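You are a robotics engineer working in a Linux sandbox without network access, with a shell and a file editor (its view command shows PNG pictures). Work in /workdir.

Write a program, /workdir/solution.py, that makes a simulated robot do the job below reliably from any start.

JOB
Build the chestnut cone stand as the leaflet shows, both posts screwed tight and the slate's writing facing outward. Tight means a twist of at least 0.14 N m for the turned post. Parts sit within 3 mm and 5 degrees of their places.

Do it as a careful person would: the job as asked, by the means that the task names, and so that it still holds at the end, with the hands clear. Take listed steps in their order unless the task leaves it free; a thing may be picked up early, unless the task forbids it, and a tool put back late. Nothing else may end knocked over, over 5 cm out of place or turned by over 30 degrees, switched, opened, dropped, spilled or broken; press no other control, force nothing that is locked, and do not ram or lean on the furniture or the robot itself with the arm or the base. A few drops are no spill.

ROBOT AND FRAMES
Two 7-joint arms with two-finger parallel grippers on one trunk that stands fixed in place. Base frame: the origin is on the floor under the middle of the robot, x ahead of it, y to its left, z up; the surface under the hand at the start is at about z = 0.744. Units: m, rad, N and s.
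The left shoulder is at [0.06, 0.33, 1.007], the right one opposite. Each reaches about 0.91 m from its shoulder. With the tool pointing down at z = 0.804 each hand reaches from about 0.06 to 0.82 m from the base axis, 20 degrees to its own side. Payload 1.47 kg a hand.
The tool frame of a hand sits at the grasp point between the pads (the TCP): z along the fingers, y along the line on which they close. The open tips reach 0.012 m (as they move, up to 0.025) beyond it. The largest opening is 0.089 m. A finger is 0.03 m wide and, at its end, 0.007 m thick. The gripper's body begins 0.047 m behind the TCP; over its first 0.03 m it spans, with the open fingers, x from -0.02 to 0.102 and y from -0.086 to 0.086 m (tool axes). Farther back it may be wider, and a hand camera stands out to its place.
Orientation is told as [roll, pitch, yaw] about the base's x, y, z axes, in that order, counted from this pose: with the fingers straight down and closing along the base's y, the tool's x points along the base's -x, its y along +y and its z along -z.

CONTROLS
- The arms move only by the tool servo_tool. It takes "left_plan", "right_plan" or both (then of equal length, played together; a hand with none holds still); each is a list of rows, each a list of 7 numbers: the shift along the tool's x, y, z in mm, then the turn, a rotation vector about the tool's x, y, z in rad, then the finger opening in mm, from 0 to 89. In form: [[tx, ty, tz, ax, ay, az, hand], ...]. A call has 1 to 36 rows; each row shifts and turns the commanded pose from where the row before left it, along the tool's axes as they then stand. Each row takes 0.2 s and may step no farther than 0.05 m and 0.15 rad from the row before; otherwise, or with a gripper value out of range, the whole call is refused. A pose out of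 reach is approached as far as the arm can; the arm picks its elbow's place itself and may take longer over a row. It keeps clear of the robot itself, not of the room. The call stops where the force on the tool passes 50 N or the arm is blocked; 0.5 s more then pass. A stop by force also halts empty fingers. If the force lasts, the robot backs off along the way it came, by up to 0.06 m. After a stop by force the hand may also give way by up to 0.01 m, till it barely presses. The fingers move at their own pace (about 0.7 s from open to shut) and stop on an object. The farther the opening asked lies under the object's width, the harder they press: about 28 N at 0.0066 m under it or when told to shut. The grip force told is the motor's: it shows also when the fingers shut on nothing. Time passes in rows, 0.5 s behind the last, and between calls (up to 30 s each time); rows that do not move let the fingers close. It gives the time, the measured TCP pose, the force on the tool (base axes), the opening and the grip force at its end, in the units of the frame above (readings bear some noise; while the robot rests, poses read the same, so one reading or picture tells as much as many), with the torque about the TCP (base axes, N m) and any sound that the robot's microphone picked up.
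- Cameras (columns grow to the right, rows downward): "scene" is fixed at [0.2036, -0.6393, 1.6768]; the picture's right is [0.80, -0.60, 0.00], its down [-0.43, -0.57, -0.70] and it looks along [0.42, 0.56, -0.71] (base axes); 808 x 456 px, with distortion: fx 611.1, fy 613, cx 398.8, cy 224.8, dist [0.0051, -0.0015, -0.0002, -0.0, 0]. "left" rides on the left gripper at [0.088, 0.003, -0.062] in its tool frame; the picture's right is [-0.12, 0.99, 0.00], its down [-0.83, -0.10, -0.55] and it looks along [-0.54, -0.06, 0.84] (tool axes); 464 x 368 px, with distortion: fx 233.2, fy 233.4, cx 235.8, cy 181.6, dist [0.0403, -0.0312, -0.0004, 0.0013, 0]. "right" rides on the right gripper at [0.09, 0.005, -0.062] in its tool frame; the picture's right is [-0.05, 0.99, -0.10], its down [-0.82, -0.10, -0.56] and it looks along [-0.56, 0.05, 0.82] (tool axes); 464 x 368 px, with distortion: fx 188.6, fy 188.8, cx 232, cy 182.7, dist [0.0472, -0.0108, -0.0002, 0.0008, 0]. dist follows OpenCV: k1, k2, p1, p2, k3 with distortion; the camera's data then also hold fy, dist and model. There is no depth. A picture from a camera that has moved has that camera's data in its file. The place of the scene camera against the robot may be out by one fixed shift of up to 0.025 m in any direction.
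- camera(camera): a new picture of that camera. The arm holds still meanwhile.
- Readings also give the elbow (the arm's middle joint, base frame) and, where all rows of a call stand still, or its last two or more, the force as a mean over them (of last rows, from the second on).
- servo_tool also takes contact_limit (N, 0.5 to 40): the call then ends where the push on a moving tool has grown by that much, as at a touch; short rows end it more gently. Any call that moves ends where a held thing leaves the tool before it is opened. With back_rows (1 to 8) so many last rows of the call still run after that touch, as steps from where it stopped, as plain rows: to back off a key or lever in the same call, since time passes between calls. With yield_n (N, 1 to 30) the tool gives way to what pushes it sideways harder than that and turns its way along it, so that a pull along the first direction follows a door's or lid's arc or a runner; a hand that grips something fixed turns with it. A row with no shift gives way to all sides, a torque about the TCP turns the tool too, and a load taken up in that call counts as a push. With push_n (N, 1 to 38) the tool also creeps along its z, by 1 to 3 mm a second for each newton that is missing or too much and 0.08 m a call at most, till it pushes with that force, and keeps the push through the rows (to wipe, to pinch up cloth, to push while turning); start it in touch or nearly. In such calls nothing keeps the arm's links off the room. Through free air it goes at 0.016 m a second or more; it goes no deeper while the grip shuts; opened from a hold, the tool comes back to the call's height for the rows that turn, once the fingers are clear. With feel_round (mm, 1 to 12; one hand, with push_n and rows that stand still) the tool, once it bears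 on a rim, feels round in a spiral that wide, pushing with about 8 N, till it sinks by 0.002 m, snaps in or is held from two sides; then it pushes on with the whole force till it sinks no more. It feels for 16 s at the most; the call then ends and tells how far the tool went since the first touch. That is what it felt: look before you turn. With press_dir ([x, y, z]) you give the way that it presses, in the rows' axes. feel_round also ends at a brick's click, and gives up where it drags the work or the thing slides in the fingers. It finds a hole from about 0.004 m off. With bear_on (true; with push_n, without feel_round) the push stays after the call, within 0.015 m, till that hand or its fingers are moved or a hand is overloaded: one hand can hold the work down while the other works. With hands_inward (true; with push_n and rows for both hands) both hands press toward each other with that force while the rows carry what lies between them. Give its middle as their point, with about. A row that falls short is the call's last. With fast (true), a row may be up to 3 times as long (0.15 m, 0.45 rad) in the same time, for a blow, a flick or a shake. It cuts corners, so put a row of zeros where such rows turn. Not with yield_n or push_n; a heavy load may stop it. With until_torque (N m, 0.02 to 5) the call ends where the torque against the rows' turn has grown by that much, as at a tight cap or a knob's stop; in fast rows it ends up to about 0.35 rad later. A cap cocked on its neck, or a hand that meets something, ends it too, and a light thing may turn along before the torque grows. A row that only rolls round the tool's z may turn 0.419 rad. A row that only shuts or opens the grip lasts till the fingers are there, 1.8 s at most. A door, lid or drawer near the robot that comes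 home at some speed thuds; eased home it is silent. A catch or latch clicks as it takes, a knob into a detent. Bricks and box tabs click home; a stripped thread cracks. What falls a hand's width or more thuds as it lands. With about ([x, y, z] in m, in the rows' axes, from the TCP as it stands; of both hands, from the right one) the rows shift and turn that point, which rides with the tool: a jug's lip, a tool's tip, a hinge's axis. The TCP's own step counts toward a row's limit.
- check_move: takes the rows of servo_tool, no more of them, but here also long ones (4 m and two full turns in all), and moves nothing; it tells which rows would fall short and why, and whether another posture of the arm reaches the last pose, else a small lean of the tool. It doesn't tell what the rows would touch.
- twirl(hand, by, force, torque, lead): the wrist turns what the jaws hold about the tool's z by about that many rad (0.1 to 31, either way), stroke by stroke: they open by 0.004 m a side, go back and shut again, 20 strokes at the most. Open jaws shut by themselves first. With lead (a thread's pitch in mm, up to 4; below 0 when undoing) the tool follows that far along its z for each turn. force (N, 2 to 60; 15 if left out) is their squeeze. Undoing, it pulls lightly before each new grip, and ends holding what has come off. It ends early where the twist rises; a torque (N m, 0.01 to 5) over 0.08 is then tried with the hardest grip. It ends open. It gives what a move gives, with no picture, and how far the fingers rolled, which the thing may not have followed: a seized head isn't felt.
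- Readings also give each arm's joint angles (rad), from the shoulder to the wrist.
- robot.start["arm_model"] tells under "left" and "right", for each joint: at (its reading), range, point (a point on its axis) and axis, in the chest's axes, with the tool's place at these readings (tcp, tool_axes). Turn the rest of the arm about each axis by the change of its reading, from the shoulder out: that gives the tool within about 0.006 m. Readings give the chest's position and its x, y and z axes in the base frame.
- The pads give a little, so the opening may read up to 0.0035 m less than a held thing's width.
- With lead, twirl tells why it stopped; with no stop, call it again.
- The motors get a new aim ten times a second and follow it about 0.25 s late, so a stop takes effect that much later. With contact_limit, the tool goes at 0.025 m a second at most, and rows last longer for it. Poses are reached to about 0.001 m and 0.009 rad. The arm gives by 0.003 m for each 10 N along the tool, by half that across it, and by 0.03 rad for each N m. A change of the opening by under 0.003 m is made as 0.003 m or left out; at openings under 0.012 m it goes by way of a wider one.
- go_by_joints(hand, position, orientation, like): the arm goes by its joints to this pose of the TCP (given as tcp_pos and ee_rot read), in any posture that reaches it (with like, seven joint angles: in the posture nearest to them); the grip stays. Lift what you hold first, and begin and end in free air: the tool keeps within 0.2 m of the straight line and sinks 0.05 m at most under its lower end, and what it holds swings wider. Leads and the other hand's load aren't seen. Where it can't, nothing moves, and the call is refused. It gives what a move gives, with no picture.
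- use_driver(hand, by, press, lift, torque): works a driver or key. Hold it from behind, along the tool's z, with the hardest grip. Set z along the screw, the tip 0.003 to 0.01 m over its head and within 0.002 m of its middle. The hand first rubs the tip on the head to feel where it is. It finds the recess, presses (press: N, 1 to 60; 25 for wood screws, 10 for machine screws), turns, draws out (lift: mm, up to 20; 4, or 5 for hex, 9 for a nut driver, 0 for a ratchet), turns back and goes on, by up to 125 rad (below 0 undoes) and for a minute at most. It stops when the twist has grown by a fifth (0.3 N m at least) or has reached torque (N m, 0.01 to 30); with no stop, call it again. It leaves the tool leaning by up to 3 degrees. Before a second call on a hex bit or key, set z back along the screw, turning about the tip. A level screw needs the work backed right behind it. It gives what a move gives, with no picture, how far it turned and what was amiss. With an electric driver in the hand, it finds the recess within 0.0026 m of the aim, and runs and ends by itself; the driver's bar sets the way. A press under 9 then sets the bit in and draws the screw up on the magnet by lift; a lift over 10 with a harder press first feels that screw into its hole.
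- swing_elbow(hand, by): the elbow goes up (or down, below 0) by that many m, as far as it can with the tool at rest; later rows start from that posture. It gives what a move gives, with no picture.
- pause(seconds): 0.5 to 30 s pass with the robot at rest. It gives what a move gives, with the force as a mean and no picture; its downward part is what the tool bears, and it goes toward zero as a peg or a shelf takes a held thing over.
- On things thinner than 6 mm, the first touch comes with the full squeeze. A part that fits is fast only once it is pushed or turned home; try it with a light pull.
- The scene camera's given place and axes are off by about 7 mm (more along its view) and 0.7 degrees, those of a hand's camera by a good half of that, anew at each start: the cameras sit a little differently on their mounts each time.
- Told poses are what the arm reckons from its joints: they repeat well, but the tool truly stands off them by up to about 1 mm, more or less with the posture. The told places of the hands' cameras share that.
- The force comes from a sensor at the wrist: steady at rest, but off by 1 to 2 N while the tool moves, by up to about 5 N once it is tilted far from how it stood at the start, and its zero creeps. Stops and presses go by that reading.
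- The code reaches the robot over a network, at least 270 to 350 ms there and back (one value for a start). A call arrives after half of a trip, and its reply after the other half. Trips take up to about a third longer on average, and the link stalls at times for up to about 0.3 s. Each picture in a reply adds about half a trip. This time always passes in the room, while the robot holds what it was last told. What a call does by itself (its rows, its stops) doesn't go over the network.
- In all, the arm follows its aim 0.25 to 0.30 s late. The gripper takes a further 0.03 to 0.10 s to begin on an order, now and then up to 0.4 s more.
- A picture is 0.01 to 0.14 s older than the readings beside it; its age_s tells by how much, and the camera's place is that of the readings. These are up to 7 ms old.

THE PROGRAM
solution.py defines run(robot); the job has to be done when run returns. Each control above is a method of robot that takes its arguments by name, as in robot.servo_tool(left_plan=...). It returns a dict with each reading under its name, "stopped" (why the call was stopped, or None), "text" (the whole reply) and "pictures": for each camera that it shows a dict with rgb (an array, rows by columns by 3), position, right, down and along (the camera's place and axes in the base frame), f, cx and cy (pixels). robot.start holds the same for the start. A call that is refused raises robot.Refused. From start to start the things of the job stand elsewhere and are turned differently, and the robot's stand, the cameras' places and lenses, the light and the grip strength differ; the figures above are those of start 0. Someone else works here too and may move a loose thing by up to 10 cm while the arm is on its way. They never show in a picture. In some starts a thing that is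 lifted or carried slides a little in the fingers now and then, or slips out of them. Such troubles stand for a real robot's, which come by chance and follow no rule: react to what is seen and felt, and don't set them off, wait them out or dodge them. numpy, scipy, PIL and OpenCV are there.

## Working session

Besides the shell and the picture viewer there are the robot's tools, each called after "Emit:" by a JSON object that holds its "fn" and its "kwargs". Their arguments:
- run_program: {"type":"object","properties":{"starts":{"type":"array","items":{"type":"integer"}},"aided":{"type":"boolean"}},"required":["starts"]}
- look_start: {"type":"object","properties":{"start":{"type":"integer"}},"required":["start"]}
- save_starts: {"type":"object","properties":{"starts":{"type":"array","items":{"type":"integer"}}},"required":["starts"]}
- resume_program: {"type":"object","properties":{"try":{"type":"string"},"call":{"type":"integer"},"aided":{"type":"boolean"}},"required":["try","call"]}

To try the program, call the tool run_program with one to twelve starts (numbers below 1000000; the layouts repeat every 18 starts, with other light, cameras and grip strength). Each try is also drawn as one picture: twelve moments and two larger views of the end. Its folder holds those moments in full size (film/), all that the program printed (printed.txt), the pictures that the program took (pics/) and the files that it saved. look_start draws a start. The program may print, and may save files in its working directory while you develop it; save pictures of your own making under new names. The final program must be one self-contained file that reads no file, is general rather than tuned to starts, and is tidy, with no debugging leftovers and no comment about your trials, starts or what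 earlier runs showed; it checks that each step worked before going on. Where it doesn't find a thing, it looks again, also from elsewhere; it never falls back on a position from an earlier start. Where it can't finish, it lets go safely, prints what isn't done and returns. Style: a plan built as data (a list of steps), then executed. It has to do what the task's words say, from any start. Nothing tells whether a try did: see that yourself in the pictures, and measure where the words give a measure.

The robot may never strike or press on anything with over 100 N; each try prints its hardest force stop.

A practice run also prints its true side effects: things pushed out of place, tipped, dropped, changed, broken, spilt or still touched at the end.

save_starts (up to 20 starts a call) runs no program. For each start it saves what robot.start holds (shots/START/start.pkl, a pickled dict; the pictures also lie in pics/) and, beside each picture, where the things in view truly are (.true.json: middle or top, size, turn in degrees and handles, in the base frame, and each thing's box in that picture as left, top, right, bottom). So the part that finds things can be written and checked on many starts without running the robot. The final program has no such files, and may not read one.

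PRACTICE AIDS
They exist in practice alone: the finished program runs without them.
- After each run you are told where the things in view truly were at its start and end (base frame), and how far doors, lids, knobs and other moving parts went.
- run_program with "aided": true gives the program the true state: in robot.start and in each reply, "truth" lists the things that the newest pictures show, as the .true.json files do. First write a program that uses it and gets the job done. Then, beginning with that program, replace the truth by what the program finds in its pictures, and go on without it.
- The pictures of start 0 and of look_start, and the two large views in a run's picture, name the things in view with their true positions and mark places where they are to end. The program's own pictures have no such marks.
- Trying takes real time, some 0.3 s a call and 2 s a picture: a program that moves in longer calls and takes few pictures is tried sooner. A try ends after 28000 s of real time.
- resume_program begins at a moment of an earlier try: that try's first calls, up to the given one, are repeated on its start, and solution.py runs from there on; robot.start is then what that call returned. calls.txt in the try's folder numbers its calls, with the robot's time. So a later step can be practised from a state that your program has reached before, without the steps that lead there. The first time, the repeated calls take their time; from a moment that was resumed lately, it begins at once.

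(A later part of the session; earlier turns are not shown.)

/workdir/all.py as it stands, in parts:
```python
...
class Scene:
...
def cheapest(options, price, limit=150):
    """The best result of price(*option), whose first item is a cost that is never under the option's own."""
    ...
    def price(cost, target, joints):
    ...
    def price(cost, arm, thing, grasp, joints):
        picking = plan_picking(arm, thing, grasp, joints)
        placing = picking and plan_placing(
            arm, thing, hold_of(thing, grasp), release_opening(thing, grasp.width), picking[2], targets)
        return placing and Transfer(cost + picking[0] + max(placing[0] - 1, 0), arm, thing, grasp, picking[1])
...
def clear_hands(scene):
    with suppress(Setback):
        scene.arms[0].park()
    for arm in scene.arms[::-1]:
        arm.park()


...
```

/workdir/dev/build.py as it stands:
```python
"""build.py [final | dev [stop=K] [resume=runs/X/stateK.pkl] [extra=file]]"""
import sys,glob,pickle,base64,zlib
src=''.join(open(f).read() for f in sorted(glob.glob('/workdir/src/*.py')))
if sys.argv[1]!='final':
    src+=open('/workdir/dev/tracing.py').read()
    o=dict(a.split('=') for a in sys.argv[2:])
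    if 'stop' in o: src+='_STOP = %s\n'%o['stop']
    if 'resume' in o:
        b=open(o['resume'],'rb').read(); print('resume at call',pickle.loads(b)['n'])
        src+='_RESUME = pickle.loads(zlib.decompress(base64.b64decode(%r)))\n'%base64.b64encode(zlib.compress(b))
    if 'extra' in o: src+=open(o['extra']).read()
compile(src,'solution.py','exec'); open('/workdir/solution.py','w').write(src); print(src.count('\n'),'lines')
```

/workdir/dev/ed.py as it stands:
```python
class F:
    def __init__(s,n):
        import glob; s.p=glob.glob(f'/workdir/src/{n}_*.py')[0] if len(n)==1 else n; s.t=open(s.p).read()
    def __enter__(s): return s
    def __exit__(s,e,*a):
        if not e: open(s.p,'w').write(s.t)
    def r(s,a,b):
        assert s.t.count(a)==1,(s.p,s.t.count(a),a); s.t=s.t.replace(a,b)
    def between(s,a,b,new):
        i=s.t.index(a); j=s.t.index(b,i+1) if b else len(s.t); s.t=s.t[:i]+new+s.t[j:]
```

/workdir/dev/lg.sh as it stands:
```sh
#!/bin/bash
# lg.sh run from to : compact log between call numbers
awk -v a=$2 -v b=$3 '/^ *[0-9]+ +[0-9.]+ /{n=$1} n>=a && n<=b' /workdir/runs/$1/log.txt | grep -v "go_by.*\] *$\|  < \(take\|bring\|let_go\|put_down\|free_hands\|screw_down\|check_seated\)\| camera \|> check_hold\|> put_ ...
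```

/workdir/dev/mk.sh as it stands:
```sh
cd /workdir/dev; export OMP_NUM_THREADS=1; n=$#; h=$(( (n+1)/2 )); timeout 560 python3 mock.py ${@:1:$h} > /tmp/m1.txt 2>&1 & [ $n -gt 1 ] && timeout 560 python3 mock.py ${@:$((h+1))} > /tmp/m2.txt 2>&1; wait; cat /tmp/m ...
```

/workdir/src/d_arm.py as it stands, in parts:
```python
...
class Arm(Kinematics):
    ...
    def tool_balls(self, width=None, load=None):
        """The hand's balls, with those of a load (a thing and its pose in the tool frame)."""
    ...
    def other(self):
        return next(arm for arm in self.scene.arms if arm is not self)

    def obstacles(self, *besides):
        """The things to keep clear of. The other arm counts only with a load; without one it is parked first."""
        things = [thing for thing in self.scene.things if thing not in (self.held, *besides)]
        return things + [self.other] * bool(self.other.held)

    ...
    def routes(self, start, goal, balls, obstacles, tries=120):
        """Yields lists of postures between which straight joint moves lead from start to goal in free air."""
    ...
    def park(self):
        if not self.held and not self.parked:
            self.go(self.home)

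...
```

```bash
cd /workdir/dev && cat > /tmp/e.py <<'E'
from ed import F
with F('d') as f:
    f.r('''    def go(self, goal):
        """Goes round the obstacles to a posture, with the hand empty."""
        way = next(self.routes(self.joints, goal, self.tool_balls(), self.obstacles() + [self.other]), None)
        if way is None:
''','''    def way_to(self, goal):
        return next(self.routes(self.joints, goal, self.tool_balls(), self.obstacles() + [self.other]), None)

    def go(self, goal):
        """Goes round the obstacles to a posture, with the hand empty."""
        if not (way := self.way_to(goal)):
''')
    f.r('''        if not self.held and not self.parked:
            self.go(self.home)
''','''        if self.held or self.parked:
            return
        if not self.other.held and not self.way_to(self.home):
            self.other.go(self.other.home)
        self.go(self.home)
''')
with F('f') as f:
    f.between('def cheapest','def crowding','''def cheapest(options, price, limit=150, enough=8):
    """The best result of price(*option), whose first item is a cost that is never under the option's own."""
    results = []
    for option in islice(sorted((o for o in options if o[0] < np.inf), key=lambda o: o[0]), limit):
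        if len(results) == enough or any(option[0] > result[0] - 0.1 for result in results):
            break
        if result := price(*option):
            results.append(result)
    return min(results, key=lambda result: result[0], default=None)


''')
with F('g') as f:
    f.r('''        return lookers[-1].park()
    clear_hands(scene)
''','''        return
    clear_hands(scene)
''')
E
PYTHONPATH=. python3 /tmp/e.py && cd .. && time bash dev/mk.sh 0 15 17 8 && python3 dev/build.py dev
```

```text
0 cpu 28 clock 588 pull 0 R:po(t30 w25 g-18,65) >t60 c48 z-4 L:po(t0 w25 g0,75) {300/60/12} L:po(t40 w25 g-17,69) >t49 c9 z-4 L:po(t0 w25 g0,75) {229/60/42} L:ra(t31 w44 g42,29) >t31 c26 z0 d65 R:ra(t15 w44 g-42,28) {230/60/-76} >t15 c59 z110 d48 L:co(t9 w61 g-4,147) {229/60/73} >t89 c3 z6 L:co(t9 w61 g-4,147) {229/60/73} >t89 c9 z6 [7s] L:co(t9 w61 g-4,147) {229/60/102} >t89 c3 z6 [10s] R:sl(t11 w7 g0,60) {300/60/-107} >lean14 c11 c6
15 cpu 16 clock 594 pull 30 R:po(t30 w23 g-19,61) >t60 c32 z-4 L:po(t0 w23 g0,68) {230/60/-20} R:po(t30 w23 g-19,61) >t60 c25 z-4 R:po(t0 w23 g0,68) {230/60/99} R:ra(t31 w42 g38,29) >t31 c3 z0 d47 R:ra(t14 w42 g38,28) {229/60/98} >t14 c56 z102 d48 L:co(t0 w56 g-5,137) {230/60/-80} >t79 c7 z5 L:co(t0 w56 g-5,137) {229/60/-81} >t79 c7 z5 L:co(t0 w56 g-5,137) {229/60/-81} >t80 c7 z5 R:sl(t18 w6 g0,54) {300/60/-140} >lean15 c7 c6 [6s]
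17 cpu 38 clock 596 pull 15 R:po(t40 w23 g-18,66) >t49 c20 z-4 R:po(t0 w23 g0,68) {230/60/-172} R:po(t40 w23 g-18,66) >t49 c57 z-4 R:po(t0 w23 g0,68) {230/60/-142} R:ra(t23 w42 g38,29) >t23 c99 z0 d32 R:ra(t14 w42 g38,28) {229/60/-82} >t14 c55 z101 d48 L:co(t9 w56 g-5,135) {229/45/68} >t89 c1 z5 [9s] L:co(t0 w56 g-5,136) {230/45/67} >t80 c7 z5 [4s] L:co(t9 w56 g-5,135) {230/60/97} >t89 c4 z5 [7s] R:sl(t23 w6 g0,55) {299/60/-82} >lean15 c7 c5 [13s]
8 cpu 13 clock 552 pull 0 R:po(t40 w23 g-18,67) >t50 c9 z-3 R:po(t0 w23 g0,70) {230/60/-160} L:po(t40 w23 g-18,67) >t49 c15 z-4 R:po(t0 w23 g0,70) {229/60/-130} R:ra(t15 w42 g-39,28) {229/60/-100} >t14 c57 z104 d48 R:co(t0 w58 g-5,140) {229/60/-100} >t80 c8 z5 L:co(t0 w58 g-5,140) {230/60/79} >t79 c8 z5 L:co(t9 w58 g-5,140) {229/60/79} >t79 c8 z5 [5s] L:sl(t0 w6 g0,58) {300/17/170} >lean14 c8 c4
1981 lines
real	0m51.904s
user	1m34.562s
sys	0m0.463s
```

Emit:
{"fn": "run_program", "kwargs": {"starts": [0,1,2,3,4,5,6,7,8,9,10,12], "aided": true}}

```text
start 0: the program ran to its end; ended at 646 s after 218 calls; force stops 0; side effects: none; picture: runs/015_start0/film.png
truly, at the start (base frame, m): marble foot middle [0.563, -0.015, 0.761], turned -133.0 degrees; holed rail middle [0.832, -0.015, 0.751], turned 95.0 degrees; paper cone middle [0.73, 0.222, 0.76], turned 78.0 degrees; paper cone middle [0.736, 0.307, 0.76], turned 88.0 degrees; paper cone middle [0.712, 0.391, 0.76], turned 106.0 degrees; price slate middle [0.829, -0.302, 0.782], turned 88.0 degrees; turned post middle [0.677, -0.335, 0.757], turned 129.0 degrees; turned post middle [0.555, -0.313, 0.757], turned 163.0 degrees
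truly, at the end (base frame, m): marble foot middle [0.563, -0.016, 0.761], turned -133.0 degrees; holed rail middle [0.76, -0.017, 0.751], turned 88.0 degrees; paper cone middle [0.73, 0.222, 0.76], turned 78.0 degrees; paper cone middle [0.736, 0.307, 0.76], turned 88.0 degrees; paper cone middle [0.712, 0.391, 0.76], turned 106.0 degrees; price slate middle [0.829, -0.302, 0.782], turned 88.0 degrees; turned post middle [0.471, -0.139, 0.825], turned -40.0 degrees; turned post middle [0.678, 0.085, 0.825], turned -16.0 degrees
lay the rail on the posts: the rail slipped out of the fingers
lay the rail on the posts: the fingers did not close on the rail
lay the rail on the posts: the fingers did not close on the rail
lay the rail on the posts: the fingers did not close on the rail
Not done: lay the rail on the posts; set in the first cone; set in the

start 1: the program ran to its end; ended at 557 s after 175 calls; force stops 0; side effects: cone is still touched; picture: runs/015_start1/film.png
truly, at the start (base frame, m): marble foot middle [0.476, 0.117, 0.746], turned -27.0 degrees; holed rail middle [0.748, 0.066, 0.737], turned -80.0 degrees; paper cone middle [0.641, 0.295, 0.745], turned 114.0 degrees; paper cone middle [0.635, 0.388, 0.745], turned 100.0 degrees; paper cone middle [0.74, -0.289, 0.745], turned -165.0 degrees; price slate middle [0.619, 0.492, 0.764], turned 2.0 degrees; turned post middle [0.54, -0.067, 0.743], turned 53.0 degrees; turned post middle [0.484, -0.177, 0.743], turned -137.0 degrees
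truly, at the end (base frame, m): marble foot middle [0.477, 0.118, 0.746], turned -27.0 degrees; holed rail middle [0.484, 0.13, 0.838], turned 153.0 degrees; paper cone middle [0.55, 0.097, 0.821], turned -27.0 degrees; paper cone middle [0.74, -0.289, 0.745], turned -165.0 degrees; price slate middle [0.619, 0.492, 0.764], turned 2.0 degrees; turned post middle [0.364, 0.192, 0.802], turned 178.0 degrees; turned post middle [0.603, 0.069, 0.802], turned -178.0 degrees; cone stand leaflet middle [0.966, 0.117, 0.866], turned -88.0 degrees; slate holder middle [0.619, 0.492, 0.739], turned -178.0 degrees
set in the first cone: the cone does not go down into its place
set in the first cone: there is no way to bring the cone to its place
set in the first cone: there is no way to bring the cone to its place
set in the first cone: there is no way to bring the cone to its place
Not done: set in the first cone; set in the second cone; set in the th

start 2: the program ran to its end; ended at 1021 s after 372 calls; force stops 0; side effects: none; picture: runs/015_start2/film.png
truly, at the start (base frame, m): marble foot middle [0.594, 0.085, 0.75], turned -10.0 degrees; holed rail middle [0.88, -0.106, 0.739], turned 78.0 degrees; paper cone middle [0.724, 0.271, 0.749], turned 83.0 degrees; paper cone middle [0.71, 0.371, 0.749], turned 73.0 degrees; paper cone middle [0.686, 0.433, 0.749], turned 87.0 degrees; price slate middle [0.747, -0.347, 0.771], turned 114.0 degrees; turned post middle [0.502, -0.284, 0.746], turned -5.0 degrees; turned post middle [0.717, -0.093, 0.746], turned -44.0 degrees
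truly, at the end (base frame, m): marble foot middle [0.548, 0.093, 0.75], turned -10.0 degrees; holed rail middle [0.551, 0.108, 0.855], turned 170.0 degrees; paper cone middle [0.665, 0.239, 0.749], turned -90.0 degrees; paper cone middle [0.71, 0.371, 0.749], turned 73.0 degrees; price slate middle [0.747, -0.347, 0.771], turned 114.0 degrees; turned post middle [0.401, 0.134, 0.813], turned 61.0 degrees; turned post middle [0.701, 0.083, 0.813], turned 91.0 degrees
set in the first cone: the cone does not go down into its place
set in the first cone: the cone does not go down into its place
set in the first cone: the cone does not go down into its place
set in the first cone: the cone does not go down into its place
Not done: set in the first cone; set in the second cone; set in the th

start 3: the program ran to its end; ended at 592 s after 188 calls; force stops 0; side effects: none; picture: runs/015_start3/film.png
truly, at the start (base frame, m): marble foot middle [0.546, -0.049, 0.75], turned -138.0 degrees; holed rail middle [0.797, -0.119, 0.741], turned 87.0 degrees; paper cone middle [0.684, 0.2, 0.749], turned 108.0 degrees; paper cone middle [0.701, -0.367, 0.749], turned 153.0 degrees; paper cone middle [0.697, 0.3, 0.749], turned -82.0 degrees; price slate middle [0.713, 0.396, 0.769], turned -175.0 degrees; turned post middle [0.546, -0.5, 0.747], turned 97.0 degrees; turned post middle [0.559, -0.292, 0.747], turned 133.0 degrees
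truly, at the end (base frame, m): marble foot middle [0.546, -0.049, 0.75], turned -138.0 degrees; holed rail middle [0.791, -0.119, 0.741], turned 87.0 degrees; paper cone middle [0.684, 0.2, 0.749], turned 108.0 degrees; paper cone middle [0.701, -0.367, 0.749], turned 153.0 degrees; paper cone middle [0.697, 0.3, 0.749], turned -82.0 degrees; price slate middle [0.713, 0.396, 0.769], turned -175.0 degrees; turned post middle [0.456, -0.15, 0.807], turned 34.0 degrees; turned post middle [0.655, 0.032, 0.807], turned -115.0 degrees
lay the rail on the posts: the fingers did not close on the rail
lay the rail on the posts: the rail is not where it was
lay the rail on the posts: the rail is not where it was
lay the rail on the posts: the rail is not where it was
Not done: lay the rail on the posts; set in the first cone; set in the

start 4: the program ran to its end; ended at 927 s after 353 calls; force stops 0; side effects: none; picture: runs/015_start4/film.png
truly, at the start (base frame, m): marble foot middle [0.594, 0.032, 0.747], turned 163.0 degrees; holed rail middle [0.824, -0.154, 0.737], turned 71.0 degrees; paper cone middle [0.686, -0.468, 0.746], turned -17.0 degrees; paper cone middle [0.715, 0.228, 0.746], turned 87.0 degrees; paper cone middle [0.715, 0.293, 0.746], turned 93.0 degrees; price slate middle [0.716, 0.142, 0.766], turned 166.0 degrees; turned post middle [0.615, -0.178, 0.743], turned 131.0 degrees; turned post middle [0.702, -0.118, 0.743], turned 9.0 degrees; slate holder middle [0.716, 0.142, 0.739], turned -14.0 degrees
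truly, at the end (base frame, m): marble foot middle [0.534, 0.049, 0.747], turned 163.0 degrees; holed rail middle [0.53, 0.036, 0.842], turned 163.0 degrees; paper cone middle [0.563, -0.12, 0.746], turned -90.0 degrees; paper cone middle [0.715, 0.228, 0.746], turned 87.0 degrees; paper cone middle [0.715, 0.293, 0.746], turned 93.0 degrees; price slate middle [0.716, 0.142, 0.766], turned 166.0 degrees; turned post middle [0.399, 0.077, 0.804], turned -166.0 degrees; turned post middle [0.661, -0.005, 0.804], turned -104.0 degrees
set in the first cone: the cone does not go down into its place
set in the first cone: the cone does not go down into its place
set in the first cone: the cone does not go down into its place
set in the first cone: the cone does not go down into its place
Not done: set in the first cone; set in the second cone; set in the th

start 5: the program ran to its end; ended at 240 s after 114 calls; force stops 0; side effects: none; picture: runs/015_start5/film.png
truly, at the start (base frame, m): marble foot middle [0.617, 0.105, 0.76], turned -63.0 degrees; holed rail middle [0.836, 0.041, 0.751], turned 83.0 degrees; paper cone middle [0.679, 0.32, 0.76], turned 78.0 degrees; paper cone middle [0.686, 0.521, 0.76], turned 83.0 degrees; paper cone middle [0.765, -0.289, 0.76], turned 11.0 degrees; price slate middle [0.69, 0.39, 0.779], turned -176.0 degrees; turned post middle [0.597, -0.248, 0.757], turned -87.0 degrees; turned post middle [0.864, -0.181, 0.757], turned 51.0 degrees; slate holder middle [0.69, 0.39, 0.753], turned 4.0 degrees
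truly, at the end (base frame, m): marble foot middle [0.598, 0.096, 0.76], turned -62.0 degrees; holed rail middle [0.836, 0.041, 0.751], turned 83.0 degrees; paper cone middle [0.679, 0.32, 0.76], turned 78.0 degrees; paper cone middle [0.686, 0.521, 0.76], turned 83.0 degrees; paper cone middle [0.765, -0.289, 0.76], turned 11.0 degrees; price slate middle [0.69, 0.39, 0.779], turned -176.0 degrees; turned post middle [0.445, 0.352, 0.757], turned -29.0 degrees; turned post middle [0.864, -0.181, 0.757], turned 51.0 degrees; slate holder middle [0.69, 0.39, 0.753], turned 4.0 degrees
screw in the first post: the post does not go down into its place
screw in the first post: the post does not go down into its place
screw in the first post: the post does not go down into its place
screw in the first post: the post does not go down into its place
Not done: screw in the first post; screw in the second post; lay the r

start 6: the program ran to its end; ended at 621 s after 206 calls; force stops 0; side effects: none; picture: runs/015_start6/film.png
truly, at the start (base frame, m): marble foot middle [0.595, -0.037, 0.76], turned 52.0 degrees; holed rail middle [0.751, -0.117, 0.75], turned 76.0 degrees; paper cone middle [0.729, 0.195, 0.759], turned 94.0 degrees; paper cone middle [0.699, 0.279, 0.759], turned 88.0 degrees; paper cone middle [0.721, 0.373, 0.759], turned 95.0 degrees; price slate middle [0.809, -0.38, 0.78], turned 113.0 degrees; turned post middle [0.683, -0.367, 0.756], turned 179.0 degrees; turned post middle [0.546, -0.356, 0.756], turned -64.0 degrees
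truly, at the end (base frame, m): marble foot middle [0.594, -0.038, 0.76], turned 52.0 degrees; holed rail middle [0.746, -0.117, 0.75], turned 76.0 degrees; paper cone middle [0.729, 0.195, 0.759], turned 94.0 degrees; paper cone middle [0.699, 0.279, 0.759], turned 88.0 degrees; paper cone middle [0.721, 0.373, 0.759], turned 95.0 degrees; price slate middle [0.809, -0.38, 0.78], turned 113.0 degrees; turned post middle [0.672, 0.086, 0.82], turned -5.0 degrees; turned post middle [0.493, -0.142, 0.82], turned 54.0 degrees
lay the rail on the posts: the fingers did not close on the rail
lay the rail on the posts: the fingers did not close on the rail
lay the rail on the posts: the fingers did not close on the rail
lay the rail on the posts: the fingers did not close on the rail
Not done: lay the rail on the posts; set in the first cone; set in the

start 7: the program ran to its end; ended at 796 s after 283 calls; force stops 0; side effects: cone is still touched; picture: runs/015_start7/film.png
truly, at the start (base frame, m): marble foot middle [0.685, -0.004, 0.76], turned -78.0 degrees; holed rail middle [0.856, 0.087, 0.75], turned -91.0 degrees; paper cone middle [0.676, 0.288, 0.76], turned 101.0 degrees; paper cone middle [0.67, 0.38, 0.76], turned 95.0 degrees; paper cone middle [0.672, 0.493, 0.76], turned 82.0 degrees; price slate middle [0.856, -0.176, 0.78], turned 96.0 degrees; turned post middle [0.612, -0.222, 0.757], turned -170.0 degrees; turned post middle [0.566, -0.349, 0.757], turned -71.0 degrees
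truly, at the end (base frame, m): marble foot middle [0.684, -0.004, 0.76], turned -78.0 degrees; holed rail middle [0.7, -0.001, 0.86], turned -78.0 degrees; paper cone middle [0.676, 0.288, 0.76], turned 101.0 degrees; paper cone middle [0.67, 0.38, 0.76], turned 95.0 degrees; paper cone middle [0.7, -0.001, 0.847], turned 72.0 degrees; price slate middle [0.856, -0.176, 0.78], turned 96.0 degrees; turned post middle [0.73, -0.142, 0.821], turned -29.0 degrees; turned post middle [0.668, 0.14, 0.821], turned 91.0 degrees; slate holder middle [0.856, -0.176, 0.752], turned -84.0 degrees; cone stand leaflet middle [1.027, 0.059, 0.888], turned -89.0 degrees
set in the first cone: the cone does not go down into its place
set in the first cone: the cone does not sit in its place
set in the first cone: the left hand did not get through: stopped in row 1 (left hand): the held thing left the tool; the commanded pose is now the measured one
set in the first cone: there is no way to bring the cone to its place
Not done: set in the first cone; set in the second cone; set in the th

start 8: the program ran to its end; ended at 563 s after 204 calls; force stops 1, the hardest at 50 N; side effects: none; picture: runs/015_start8/film.png
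truly, at the start (base frame, m): marble foot middle [0.496, -0.111, 0.755], turned -170.0 degrees; holed rail middle [0.731, -0.021, 0.745], turned 90.0 degrees; paper cone middle [0.708, 0.38, 0.754], turned -87.0 degrees; paper cone middle [0.688, 0.302, 0.754], turned 72.0 degrees; paper cone middle [0.654, -0.32, 0.754], turned 5.0 degrees; price slate middle [0.712, 0.223, 0.775], turned -25.0 degrees; turned post middle [0.483, -0.441, 0.751], turned 82.0 degrees; turned post middle [0.484, -0.316, 0.751], turned -179.0 degrees
truly, at the end (base frame, m): marble foot middle [0.495, -0.111, 0.755], turned -170.0 degrees; holed rail middle [0.72, -0.023, 0.745], turned 89.0 degrees; paper cone middle [0.708, 0.38, 0.754], turned -87.0 degrees; paper cone middle [0.688, 0.302, 0.754], turned 72.0 degrees; paper cone middle [0.654, -0.32, 0.754], turned 5.0 degrees; price slate middle [0.712, 0.223, 0.775], turned -25.0 degrees; turned post middle [0.355, -0.15, 0.815], turned 179.0 degrees; turned post middle [0.64, -0.102, 0.815], turned 61.0 degrees
lay the rail on the posts: the rail slipped out of the fingers
lay the rail on the posts: the fingers did not close on the rail
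lay the rail on the posts: the fingers did not close on the rail
lay the rail on the posts: the fingers did not close on the rail
Not done: lay the rail on the posts; set in the first cone; set in the

start 9: the program ran to its end; ended at 197 s after 94 calls; force stops 0; side effects: cone post is still touched; cone post was turned back after it was tightened; picture: runs/015_start9/film.png
truly, at the start (base frame, m): marble foot middle [0.534, -0.006, 0.763], turned 168.0 degrees; holed rail middle [0.834, -0.059, 0.752], turned -73.0 degrees; paper cone middle [0.663, 0.242, 0.762], turned 81.0 degrees; paper cone middle [0.81, -0.351, 0.762], turned 155.0 degrees; paper cone middle [0.682, 0.402, 0.762], turned 99.0 degrees; price slate middle [0.688, 0.328, 0.783], turned -7.0 degrees; turned post middle [0.691, -0.392, 0.759], turned -166.0 degrees; turned post middle [0.657, -0.259, 0.759], turned -73.0 degrees; slate holder middle [0.688, 0.328, 0.754], turned 173.0 degrees
truly, at the end (base frame, m): marble foot middle [0.549, -0.102, 0.774], turned -161.0 degrees; holed rail middle [0.834, -0.059, 0.752], turned -73.0 degrees; paper cone middle [0.663, 0.242, 0.762], turned 81.0 degrees; paper cone middle [0.81, -0.351, 0.762], turned 155.0 degrees; paper cone middle [0.682, 0.402, 0.762], turned 99.0 degrees; price slate middle [0.688, 0.328, 0.783], turned -7.0 degrees; turned post middle [0.691, -0.392, 0.759], turned -166.0 degrees; turned post middle [0.419, -0.162, 0.849], turned 100.0 degrees
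screw in the first post: the post does not go down into its place
screw in the first post: the foot is not where it was
screw in the first post: the foot is not where it was
screw in the first post: the foot is not where it was
Not done: screw in the first post; screw in the second post; lay the r

start 10: the program ran to its end; ended at 1038 s after 382 calls; force stops 0; side effects: none; picture: runs/015_start10/film.png
truly, at the start (base frame, m): marble foot middle [0.573, -0.018, 0.754], turned -10.0 degrees; holed rail middle [0.865, -0.075, 0.743], turned -92.0 degrees; paper cone middle [0.725, 0.17, 0.753], turned 87.0 degrees; paper cone middle [0.715, 0.264, 0.753], turned 89.0 degrees; paper cone middle [0.717, 0.336, 0.753], turned 110.0 degrees; price slate middle [0.83, -0.44, 0.775], turned 101.0 degrees; turned post middle [0.555, -0.26, 0.75], turned -41.0 degrees; turned post middle [0.673, -0.251, 0.75], turned -179.0 degrees
truly, at the end (base frame, m): marble foot middle [0.52, -0.009, 0.754], turned -11.0 degrees; holed rail middle [0.523, 0.007, 0.862], turned -11.0 degrees; paper cone middle [0.725, 0.17, 0.753], turned 87.0 degrees; paper cone middle [0.715, 0.264, 0.753], turned 89.0 degrees; paper cone middle [0.642, -0.199, 0.753], turned -90.0 degrees; price slate middle [0.83, -0.44, 0.775], turned 101.0 degrees; turned post middle [0.369, 0.036, 0.819], turned 32.0 degrees; turned post middle [0.676, -0.023, 0.819], turned 15.0 degrees
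screw in the first post: the post is not where it was
set in the first cone: the cone does not go down into its place
set in the first cone: the cone does not go down into its place
set in the first cone: the cone does not go down into its place
set in the first cone: the cone does not go down into its place
Not done: set in the first cone; set in the second cone; set in the th

start 12: the program ran to its end; ended at 227 s after 112 calls; force stops 0; side effects: cone post on the floor; picture: runs/015_start12/film.png
truly, at the start (base frame, m): marble foot middle [0.566, -0.109, 0.758], turned 149.0 degrees; holed rail middle [0.819, -0.147, 0.747], turned 84.0 degrees; paper cone middle [0.669, 0.082, 0.757], turned 90.0 degrees; paper cone middle [0.69, 0.198, 0.757], turned 101.0 degrees; paper cone middle [0.691, 0.288, 0.757], turned 105.0 degrees; price slate middle [0.698, -0.511, 0.779], turned 104.0 degrees; turned post middle [0.584, -0.389, 0.754], turned -4.0 degrees; turned post middle [0.464, -0.521, 0.754], turned 28.0 degrees
truly, at the end (base frame, m): marble foot middle [0.566, -0.109, 0.758], turned 149.0 degrees; holed rail middle [0.819, -0.147, 0.747], turned 84.0 degrees; paper cone middle [0.669, 0.082, 0.757], turned 90.0 degrees; paper cone middle [0.69, 0.198, 0.757], turned 101.0 degrees; paper cone middle [0.691, 0.288, 0.757], turned 105.0 degrees; price slate middle [0.698, -0.511, 0.779], turned 104.0 degrees; turned post middle [0.584, -0.389, 0.754], turned -4.0 degrees
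screw in the first post: the post slipped out of the fingers
screw in the first post: the post is not where it was
screw in the first post: the post is not where it was
screw in the first post: the post is not where it was
Not done: screw in the first post; screw in the second post; lay the r
```

```bash
cd /workdir; for s in 0 3 6 8; do echo "== $s"; n=$(grep -m1 "STEP 4" runs/015_start$s/log.txt | awk '{print $1}'); m=$(grep "STEP 4" runs/015_start$s/log.txt | sed -n 2p| awk '{print $1}'); bash dev/lg.sh 015_start$s $n $m | grep -v "^ *[a-z]" | tail -22; done
```

```text
== 0
 131 489.1 fit rail@[832.1 -14.5 751.1] rpy[0. 0. 94.7] [131] share 0.91/97 moved [-0.3 0.4 0. ] 0.0° err [0.06 0.5 0.08]
 132 491.1 r 1 -> [795.7 -59.2 820.8] w60.0 g0.0 F[-0.4 0. -1.7] 
 133 494.7 r 14c5 -> [824.6 -56.5 774.8] w60.0 g0.1 F[0. 0.1 -1.4] 
 133 494.7 short of [-0.3 0.8 0.4]
 134 496.0 r 1 -> [825.3 -56.9 777.7] w40.7 g27.8 F[0.5 -0.4 1.6] 
 135 498.5 r 8 -> [765.8 -57.1 776.1] w40.3 g27.5 F[2.2 -0.7 1.8] 
 135 498.5 > let_go
 136 500.6 r 1 -> [765.3 -57.1 776. ] w54.3 g0.0 F[-0.2 -0.3 -1.7] 
 137 502.7 r 6 -> [735.5 -59.9 821.3] w54.3 g0.0 F[-0.4 -0.3 -1.9] 
 137 502.7 < slide_rail cpu 0.5 
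 137 502.7 > take
 139 505.9 r 1 -> [752.1 -58.8 845.7] w60.4 g0.1 F[0.1 -0.1 -1. ] 
 140 505.9 fit rail@[764.9 -15.5 751.1] rpy[0. 0. 93.9] [140] share 0.91/101 moved [-7.4 -0.7 0. ] 0.7° err [-0.12 -0.52 0.08]
 142 508.0 fit rail@[764.6 -15.2 751.1] rpy[0. 0. 93.9] [142] share 0.88/99 moved [-0.3 0.3 0. ] 0.0° err [-0.44 -0.22 0.08]
 143 510.6 r 1 -> [749. -58. 827.] w60.4 g0.1 F[-0.3 0.2 -0.5] 
 144 515.0 r 14c5 -> [763.1 -57.1 773.2] w60.4 g0.1 F[-0.4 -0.2 -0.5] 
 144 515.0 short of [-0.2 0.3 0.1]
 145 516.3 r 1 -> [765.5 -57.6 778.4] w40.7 g28.0 F[1.3 -0.5 3.9] 
 146 518.1 r 9 -> [763.2 -57.1 816.1] w26.2 g0.1 F[-0.2 -0.2 -0.3] stopped in row 6 (right hand): the held thing left the tool; the commanded pose is now the measured one
 146 518.1 ! SETBACK in take the rail slipped out of the fingers
 146 518.1 STEP 4 lay the rail on the posts
 146 518.1 > free_hands
== 3
 121 474.9 fit foot@[545.3 -48.5 757.4] rpy[0. 0. -137.6] [121] share 0.97/68 moved [-0.3 -0. 0. ] 0.1° err [-0.69 0.46 -0.05]
 121 474.9 fit post@[654.9 32.3 804.5] rpy[0. -0.2 -137.6] [121] share 0.84/60 moved [0.2 0. 0.5] 0.2° err [-0.12 0.3 -1.06]
 121 474.9 SEATED post True err [-0.37 0.26 -1.56]
 121 474.9 STEP 4 lay the rail on the posts
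 121 474.9 > take
 125 483.1 r 1 -> [781.2 -156.4 837.2] w57.4 g0.1 F[-0.9 0.2 -0.7] 
 126 483.1 fit rail@[794.6 -119.5 740.6] rpy[0. 0. 86.8] [126] share 0.60/97 moved [-1.4 -0.1 0. ] 0.0° err [-2.37 -0.54 -0.37]
 127 485.6 r 1 -> [783.3 -156.4 817.5] w57.4 g0.0 F[-0.6 0. -0.7] 
 128 489.3 r 14c5 -> [791. -156.7 764.1] w57.4 g0.1 F[-1.1 0.5 -0.7] 
 128 489.3 short of [0.7 -0. 1.7]
 129 490.8 r 1 -> [793. -156.8 771.7] w25.1 g1.1 F[-0.4 -0.3 6.4] 
 129 490.8 ! SETBACK in take the fingers did not close on the rail
 129 490.8 STEP 4 lay the rail on the posts
 129 490.8 > free_hands
== 6
 123 477.9 fit foot@[594.5 -37.5 768.5] rpy[0. 0. 52.] [123] share 0.97/75 moved [-0.2 0.4 0. ] 0.0° err [0.52 0.47 0.53]
 123 477.9 fit post@[672.5 85.5 818.9] rpy[-0.4 -0.1 52. ] [123] share 0.90/60 moved [0.6 -0.3 0.4] 0.5° err [0.46 -0.49 0.36]
 123 477.9 SEATED post True err [-0.08 -0.22 -0.04]
 123 477.9 STEP 4 lay the rail on the posts
 123 477.9 > take
 126 484.2 r 1 -> [363.7 -613. 1140.2] w58.9 g0.1 F[0. -0.3 0.1] 
 129 487.9 fit rail@[749.9 -117.5 750.5] rpy[0. 0. -103.8] [129] share 0.90/102 moved [-1. -0. 0.] 0.0° err [-1.05 -0.45 0.55]
 130 489.8 r 2 -> [740.4 -156.7 825.2] w58.9 g0.1 F[0. -0.3 0.5] 
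 131 493.5 r 14c5 -> [740.1 -155.8 770.5] w58.9 g0.1 F[0.1 -0.4 0.4] 
 131 493.5 short of [-0.3 0.4 0.6]
 132 494.8 r 1 -> [740.2 -155.8 770.8] w48.0 g24.5 F[-0.3 -0.4 0.7] 
 132 494.8 ! SETBACK in take the fingers did not close on the rail
 132 494.8 STEP 4 lay the rail on the posts
 132 494.8 > free_hands
== 8
 126 421.6 fit foot@[495.5 -112.1 763.6] rpy[0. 0. -170.3] [126] share 0.97/111 moved [-1.1 -0.7 0. ] 0.1° err [0.49 -1.09 0.6 ]
 126 421.6 fit post@[640.3 -102.1 813.6] rpy[0.4 0.1 -170.3] [126] share 0.92/60 moved [-0.1 0.4 0.3] 0.4° err [0.25 -0.09 0.14]
 126 421.6 SEATED post True err [0.4 -0.46 -0.13]
 126 421.6 STEP 4 lay the rail on the posts
 126 421.6 > take
 130 429.7 r 1 -> [718.9 -61.3 841.4] w58.7 g0.0 F[0.4 0.7 -0.4] 
 131 429.7 fit rail@[729.7 -21.2 745.6] rpy[0. 0. -90.2] [131] share 0.90/103 moved [-1.8 0.1 0. ] 0.2° err [-1.26 -0.18 0.63]
 132 431.5 r 1 -> [719.5 -60.7 821.2] w58.7 g0.0 F[0.1 0.6 -0.7] 
 133 435.2 r 14c5 -> [726.9 -60.9 767.3] w58.7 g0.1 F[0.6 0.9 -0.5] 
 133 435.2 short of [-0.6 0.1 0.4]
 134 436.4 r 1 -> [727.8 -60.8 768.8] w47.1 g26.8 F[1.6 0.9 1.9] 
 135 437.8 r 9 -> [726.4 -60.8 777.5] w26.8 g0.0 F[0. 0.7 1.8] stopped in row 3 (right hand): the force on the tool passed its limit at 50 N (the readings are from after the stop); the commanded pose 
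 135 437.8 ! SETBACK in take the rail slipped out of the fingers
 135 437.8 STEP 4 lay the rail on the posts
 135 437.8 > free_hands
```

```bash
cd /workdir && for s in 1 7; do echo "== $s"; grep -m1 scale runs/015_start$s/log.txt; n=$(grep -m1 "STEP 5" runs/015_start$s/log.txt | awk '{print $1}'); bash dev/lg.sh 015_start$s $n 999 | grep -v "^ *[a-z]\|fit foot" | head -$((s==1?52:100)) | cut -c1-170; done
```

```text
== 1
  41   82.9 scale 0.923 table 731.6
 143 487.9 fit rail@[483.4 130.4 838.9] rpy[-0.3 -0.1 -27.1] [142, 143] share 0.94/197 moved [0.3 0.4 1.1] 0.3° err [-0.6 0.38 0.85]
 143 487.9 SEATED rail True err [-0.86 0.01 -0.23]
 143 487.9 STEP 5 set in the first cone
 143 487.9 > take
 147 499.4 l 1 -> [688. 395.9 836.4] w63.5 g0.0 F[-0.3 -0.3 -0.4] 
 148 499.4 fit cone@[653.3 389.3 748.7] rpy[-0. 80.2 10. ] [148] share 0.96/65 moved [1.7 -0.7 0. ] 0.1° err [0.4 -1.86 0.56]
 149 501.2 l 2 -> [689.3 395.1 816.4] w63.5 g0.0 F[-0.2 -0.1 -0.2] 
 150 504.9 l 14c5 -> [689.4 395.4 761.7] w63.5 g0.0 F[-0.5 -0.2 -0.2] 
 150 504.9 short of [0.2 -0.2 0.5]
 151 506.2 l 1 -> [689.1 395.4 761.4] w54.9 g0.1 F[-0.4 -0.2 -0.2] 
 152 507.8 l 1 -> [689.2 395.4 761.4] w52.4 g0.6 F[-0.4 -0.2 -0.2] 
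 153 509.1 l 1 -> [689.2 395.4 761.7] w51.2 g10.6 F[-0.1 -0.3 0.2] 
 154 511.8 l 9 -> [689.3 395.5 832.2] w51.2 g10.7 F[-0.4 0. -0.6] 
 154 511.8 > bring
 155 520.1 l 34 -> [552.6 102. 1001. ] w51.2 g10.6 F[-0.3 -0.1 -0.4] 
 157 525.4 > lower
 159 525.4 fit cone@[549.2 96.5 963.4] rpy[0.1 0.1 -116.7] [158, 159] share 0.79/101 moved [-0.3 0.2 0.5] 0.2° err [-0.73 0.54 0.9 ]
 159 525.4 < check_hold cpu 0.5 hold [-126.74 -0.08 28.99 -2.4 -0. -2.02] err [-0.73 0.54 0.9 ]
 160 528.6 l 2 -> [552.5 102.2 1000.9] w51.2 g10.4 F[-0.1 -0.2 -0.3] 
 161 536.0 l 34c3.0 -> [552.3 101.9 877.4] w51.2 g10.3 F[-0.3 -0.4 -0.1] stopped in row 33 (left hand): TOUCH; the commanded pose now lies on the row's line, as far along
 161 536.0 short of [-0.3 -0.4 10.7]
 163 536.0 fit cone@[548.8 96.2 840. ] rpy[0.1 0.2 -116.8] [162, 163] share 0.51/75 moved [0.5 1.4 2.4] 0.0° err [-0.17 0.22 0.5 ]
 163 536.0 < check_hold cpu 0.5 hold [-126.61 0.18 29.13 -2.4 -0. -2.02] err [-0.17 0.22 0.5 ]
 164 539.4 l 3 -> [553.2 102.9 884.7] w51.2 g10.3 F[-0.3 0. -0.3] 
 165 541.2 l 6c3.0 -> [553.2 102.5 877.3] w51.2 g10.8 F[-0.4 -0.3 0.4] stopped in row 4 (left hand): TOUCH; the commanded pose now lies on the row's line, as far along as
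 165 541.2 short of [0.2 -0.6 10.7]
 167 541.2 fit cone@[549.4 96.9 840.5] rpy[-0.1 -0.4 -117.3] [166, 167] share 0.56/76 moved [-0. 0.3 0.6] 0.1° err [-0.72 -0.21 1.03]
 167 541.2 < check_hold cpu 0.6 hold [-126.08 0.4 28.88 -2.41 -0. -2.02] err [-0.72 -0.21 1.03]
 168 544.6 l 3 -> [552.5 103.4 884.5] w51.2 g10.6 F[-0.4 -0.4 -0.3] 
 169 546.5 l 7c3.0 -> [552.8 103.1 877. ] w51.2 g10.2 F[-0.1 -0.2 0.1] stopped in row 5 (left hand): TOUCH; the commanded pose now lies on the row's line, as far along as
 169 546.5 short of [-0.3 0.3 11. ]
 171 546.5 fit cone@[548.6 97.3 841. ] rpy[0. -1.6 -117.3] [170, 171] share 0.54/80 moved [0.1 0.7 0.6] 0.4° err [-0.59 -0.22 1.5 ]
 171 546.5 < check_hold cpu 0.6 hold [-124.65 0.75 32.05 -2.44 -0. -1.98] err [-0.59 -0.22 1.5 ]
 172 550.0 l 3 -> [553.4 102.6 884.4] w51.2 g10.9 F[-0.5 -0.3 -0.3] 
 173 551.8 l 7c3.0 -> [553.4 102. 877.1] w51.2 g10.3 F[-0.3 -1. 0.5] stopped in row 5 (left hand): TOUCH; the commanded pose now lies on the row's line, as far along as t
 173 551.8 short of [0.3 -0.2 11.7]
 173 551.8 ! SETBACK in lower the cone does not go down into its place
 173 551.8 STEP 5 set in the first cone
 173 551.8 > free_hands
 173 551.8 > bring
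 175 556.9 ! SETBACK in bring there is no way to bring the cone to its place
 175 556.9 ! SETBACK in put_down there is no way to bring the cone to its place
 175 556.9 ! SETBACK in free_hands there is no way to bring the cone to its place
 175 556.9 STEP 5 set in the first cone
 175 556.9 > free_hands
 175 556.9 > bring
 175 556.9 ! SETBACK in bring there is no way to bring the cone to its place
 175 556.9 ! SETBACK in put_down there is no way to bring the cone to its place
 175 556.9 ! SETBACK in free_hands there is no way to bring the cone to its place
 175 556.9 STEP 5 set in the first cone
 175 556.9 > free_hands
 175 556.9 > bring
== 7
  37   80.6 scale 0.996 table 745.2
 159 526.6 fit rail@[698.7 -1.8 859.9] rpy[0.2 0.1 -77.9] [158, 159] share 0.78/185 moved [-0.5 -0.3 0.2] 0.3° err [-0.26 -0.82 -0.09]
 159 526.6 SEATED rail True err [0.21 -0.54 -0.26]
 159 526.6 STEP 5 set in the first cone
 159 526.6 > take
 167 552.5 l 1 -> [731.7 484.6 851.5] w68.1 g0.1 F[-0.1 0.3 0.1] 
 168 552.5 fit cone@[692.3 490.9 763.6] rpy[0. 80.2 -8.3] [168] share 0.96/48 moved [-0.2 0.8 0. ] 0.1° err [0.87 0.7 0.24]
 169 554.4 l 2 -> [731.3 484.6 831.7] w68.1 g0.0 F[0.2 0.2 0.3] 
 170 558.2 l 14c5 -> [731.1 484.9 776.5] w68.1 g0.2 F[0.1 0.2 0.4] 
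 170 558.2 short of [-0.1 -0.3 0.6]
 171 559.5 l 1 -> [731.1 484.8 776.6] w58.8 g0.0 F[0.3 0.2 0.1] 
 172 561.2 l 1 -> [731.1 484.8 776.6] w55.9 g0.7 F[0.2 0.4 0.2] 
 173 562.7 l 1 -> [731.2 484.8 776.8] w55.1 g6.9 F[0.3 0.4 0.8] 
 174 564.0 l 1 -> [731.1 484.8 777. ] w54.8 g13.2 F[0. 0.3 0.6] 
 175 566.8 l 9 -> [731.5 484.8 847.1] w54.8 g13.2 F[0. 0.1 -0.1] 
 175 566.8 > bring
 176 575.2 l 36 -> [707.4 324.5 924.8] w54.8 g13.4 F[-0.1 0.8 0.2] 
 177 583.3 l 36 -> [692.8 -4.2 1035.2] w51.4 g6.0 F[-0.4 -0.1 -0.9] 
 179 589.1 > lower
 181 589.1 fit cone@[699.8 -0.3 1008.4] rpy[0.4 1.7 27.2] [180, 181] share 0.89/73 moved [-0.2 0.4 -1.5] 0.4° err [0.22 -0.42 3.52]
 181 589.1 < check_hold cpu 0.5 hold [123.7 1.03 26.67 0. -1.71 0.01] err [0.22 -0.42 3.52]
 182 592.1 l 2 -> [691.4 -7.7 1035.9] w51.4 g5.7 F[-0.7 0.5 -0.7] 
 183 600.4 l 36c3.0 -> [692.6 -7.9 893.8] w51.4 g6.4 F[-0.7 0.5 -0.5] 
 184 602.0 l 4c3.0 -> [692.9 -8. 890. ] w50.7 g4.5 F[-0.5 0.1 -0.6] stopped in row 3 (left hand): TOUCH; the commanded pose now lies on the row's line, as far along as th
 184 602.0 short of [1.2 -0.2 12.6]
 186 602.0 fit cone@[699. -4.5 861.7] rpy[-0. 0.2 27.1] [185, 186] share 0.68/36 moved [0.6 0.4 0. ] 0.1° err [-1.07 -1.57 -1.24]
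 186 602.0 < check_hold cpu 0.5 hold [125.54 1.4 25.46 0.01 -1.72 0.01] err [-1.07 -1.57 -1.24]
 187 605.4 l 3 -> [692.6 -7.1 897.3] w50.7 g5.2 F[-0.2 0.4 -0.4] 
 188 607.4 l 6c3.0 -> [693.1 -7.3 888.3] w50.3 g4.7 F[-0.7 0.4 -0.4] stopped in row 6 (left hand): TOUCH; the commanded pose now lies on the row's line, as far along as t
 188 607.4 short of [0.3 -0.3 9.3]
 190 607.4 fit cone@[699.2 -3.5 860.4] rpy[0.2 -0.3 27.1] [189, 190] share 0.59/35 moved [-0.2 0.2 0.4] 0.2° err [-0.72 -1.41 -1.52]
 190 607.4 < check_hold cpu 0.5 hold [125.19 2.11 25.34 0.01 -1.72 0.01] err [-0.72 -1.41 -1.52]
 191 610.7 l 3 -> [693. -6.5 896.1] w50.3 g4.7 F[-0.8 0.3 -0.6] 
 192 612.7 l 6c3.0 -> [693.1 -6.5 887. ] w50.0 g2.6 F[-0.2 0.4 -0.6] stopped in row 6 (left hand): TOUCH; the commanded pose now lies on the row's line, as far along as t
 192 612.7 short of [0.1 0.7 8.3]
 194 612.7 fit cone@[699.3 -2.3 862.7] rpy[0.5 0.1 27.6] [193, 194] share 0.72/37 moved [-0.2 0.1 -0.3] 0.3° err [0.18 -1.19 -0.19]
 194 612.7 < check_hold cpu 0.5 hold [121.47 2.86 25.25 0.01 -1.72 0.02] err [0.18 -1.19 -0.19]
 195 616.0 l 3 -> [692.2 -7.9 894.6] w50.0 g2.8 F[0.1 0.2 -0.5] 
 196 618.1 l 7c3.0 -> [692.9 -7.8 885. ] w49.6 g2.2 F[-0.4 0.5 0.3] stopped in row 7 (left hand): TOUCH; the commanded pose now lies on the row's line, as far along as th
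 196 618.1 short of [0.2 -0.2 10. ]
 196 618.1 ! SETBACK in lower the cone does not go down into its place
 196 618.1 STEP 5 set in the first cone
 196 618.1 > free_hands
 196 618.1 > bring
 199 629.4 l 32 -> [499. -0.2 824.3] w49.6 g3.0 F[0.1 0.3 -0.1] 
 199 629.4 > lower
 200 629.4 fit cone@[520.8 -1.3 813.3] rpy[-0.7 80.3 178.9] [200] share 0.80/33 moved [-0.8 -0.5 0.4] 0.4° err [0.47 -0.37 1.91]
 200 629.4 < check_hold cpu 0.2 hold [120.64 3.93 24.82 0.02 -1.72 0.02] err [0.47 -0.37 1.91]
 201 631.5 l 2 -> [499.8 0.5 823.3] w49.6 g2.5 F[0. 0.3 0.3] 
 202 635.5 l 14c3.0 -> [499.8 0.5 773.4] w49.6 g1.7 F[-0.2 0.2 0.3] stopped in row 14 (left hand): TOUCH; the commanded pose now lies on the row's line, as far along as t
 202 635.5 short of [0.2 -0.4 2.7]
 202 635.5 < lower cpu 0.3 
 202 635.5 > let_go
 203 636.8 l 1 -> [499.4 1.2 773.8] w59.2 g0.1 F[0.3 0.5 0.5] 
 204 638.9 l 6 -> [501. 0.8 829.6] w59.2 g0.0 F[0.6 0.4 0. ] 
 206 644.3 > Scene.relearn
 208 648.4 l 1 -> [433.6 271.3 1068.2] w88.8 g0.0 F[0.4 -0.3 0.1] 
 218 663.6 < Scene.relearn cpu 0.8 scale 0.996 table 745.2
 218 663.6 > take
 219 666.5 r 1 -> [709. -284.7 1073.5] w68.4 g0.1 F[-1.4 0.7 0.7] 
 221 669.2 fit cone@[520.4 -0.3 763.6] rpy[0. 80.2 179.5] [221] share 0.97/57 moved [-1.1 -0.3 0. ] 0.5° err [0.03 -0.42 0.24]
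 222 671.9 r 2 -> [481.3 -0.2 831.5] w68.4 g0.1 F[-1. 0.8 0.5] 
 223 675.6 r 14c5 -> [481.6 -0.1 776.1] w68.4 g0.0 F[-0.9 0.8 0.4] 
 223 675.6 short of [0.5 -0.1 0.2]
 224 676.9 r 1 -> [481.6 -0. 776.2] w58.5 g0.0 F[-0.9 0.8 0.4] 
 225 678.6 r 1 -> [481.6 -0. 776.2] w55.9 g0.0 F[-0.9 0.8 0.4] 
 226 679.9 r 1 -> [481.6 -0. 776.4] w55.1 g6.7 F[-1.2 0.8 1. ] 
 227 681.2 r 1 -> [481.6 -0. 776.5] w54.8 g13.6 F[-0.9 0.9 0.6] 
 228 684.0 r 9 -> [480.8 -0.1 847.2] w54.8 g13.0 F[-1.4 0.6 0.4] 
 228 684.0 > bring
 229 692.2 r 36 -> [659.9 -51.2 1086.8] w54.8 g13.0 F[-1.4 0.5 0.7] 
 230 695.1 r 10 -> [694.4 0.2 1034.7] w52.9 g8.7 F[-1.3 0.4 1. ] 
 232 700.2 > lower
 234 700.2 fit cone@[700.5 -1.5 1002.2] rpy[0.1 0.7 -18.1] [233, 234] share 0.76/72 moved [1.3 -0.3 -0.6] 0.6° err [0.3 -0.34 1.31]
 234 700.2 < check_hold cpu 0.4 hold [129.35 0.23 28.64 0. -1.73 0. ] err [0.3 -0.34 1.31]
 235 703.3 r 2 -> [693.9 0.9 1036.3] w52.9 g8.7 F[-1.8 0.3 0.4] 
 236 711.5 r 36c3.0 -> [695.4 0.1 893.3] w50.7 g4.8 F[-2.2 0.3 0.8] 
 237 713.1 r 2c3.0 -> [695.1 0.4 887.8] w50.3 g3.9 F[-1.5 0.5 1.2] stopped in row 2 (right hand): TOUCH; the commanded pose now lies on the row's line, as far along as th
 237 713.1 short of [1.9 -0.2 4.4]
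 237 713.1 < lower cpu 0.7 
 237 713.1 > let_go
 238 714.4 r 1 -> [695.1 0.3 887.9] w59.9 g0.0 F[-1.5 0.5 1.1] 
 239 716.6 r 6 -> [643.5 17.2 897. ] w59.9 g0.1 F[-1.6 0.4 0.9] 
 239 716.6 > check_seated
 241 716.6 fit cone@[701.5 -2.5 861.5] rpy[-1.2 1.4 -77.9] [240, 241] share 0.84/86 moved [1.4 -0.7 6.8] 1.8° err [1.04 -0.12 0.61]
 241 716.6 SEATED cone False err [1.04 -0.12 0.61]
 252 739.4 fit cone@[702.2 -2.5 861.1] rpy[-0.7 1.1 -77.9] [250, 252] share 0.67/70 moved [2. -1.4 6.3] 1.3° err [1.9 -0.22 0.17]
 252 739.4 SEATED cone False err [1.9 -0.22 0.17]
 252 739.4 ! SETBACK in check_seated the cone does not sit in its place
 252 739.4 STEP 5 set in the first cone
 252 739.4 > free_hands
 254 745.9 > Scene.relearn
 262 760.3 r 1 -> [419.7 -284.7 1073. ] w88.8 g0.2 F[-1.3 0.6 0.2] 
 266 764.5 < Scene.relearn cpu 0.7 scale 0.996 table 745.2
 266 764.5 > check_seated
 273 778.2 fit cone@[702. -2.6 861.3] rpy[-0.8 1.1 -77.9] [271, 273] share 0.64/71 moved [1.9 -1.3 6.5] 1.4° err [1.64 -0.3 0.34]
 273 778.2 SEATED cone False err [1.64 -0.3 0.34]
 273 778.2 ! SETBACK in check_seated the cone does not sit in its place
 273 778.2 > take
 274 781.9 l 1 -> [639. 6.6 1001.1] w68.1 g0.1 F[-0.3 -0.5 0.2] 
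 278 786.9 fit cone@[700.9 -1.9 861.3] rpy[-0.8 1.1 -78.2] [278] share 0.84/42 moved [-1.1 0.7 0. ] 0.3° err [0.56 0.37 0.34]
```

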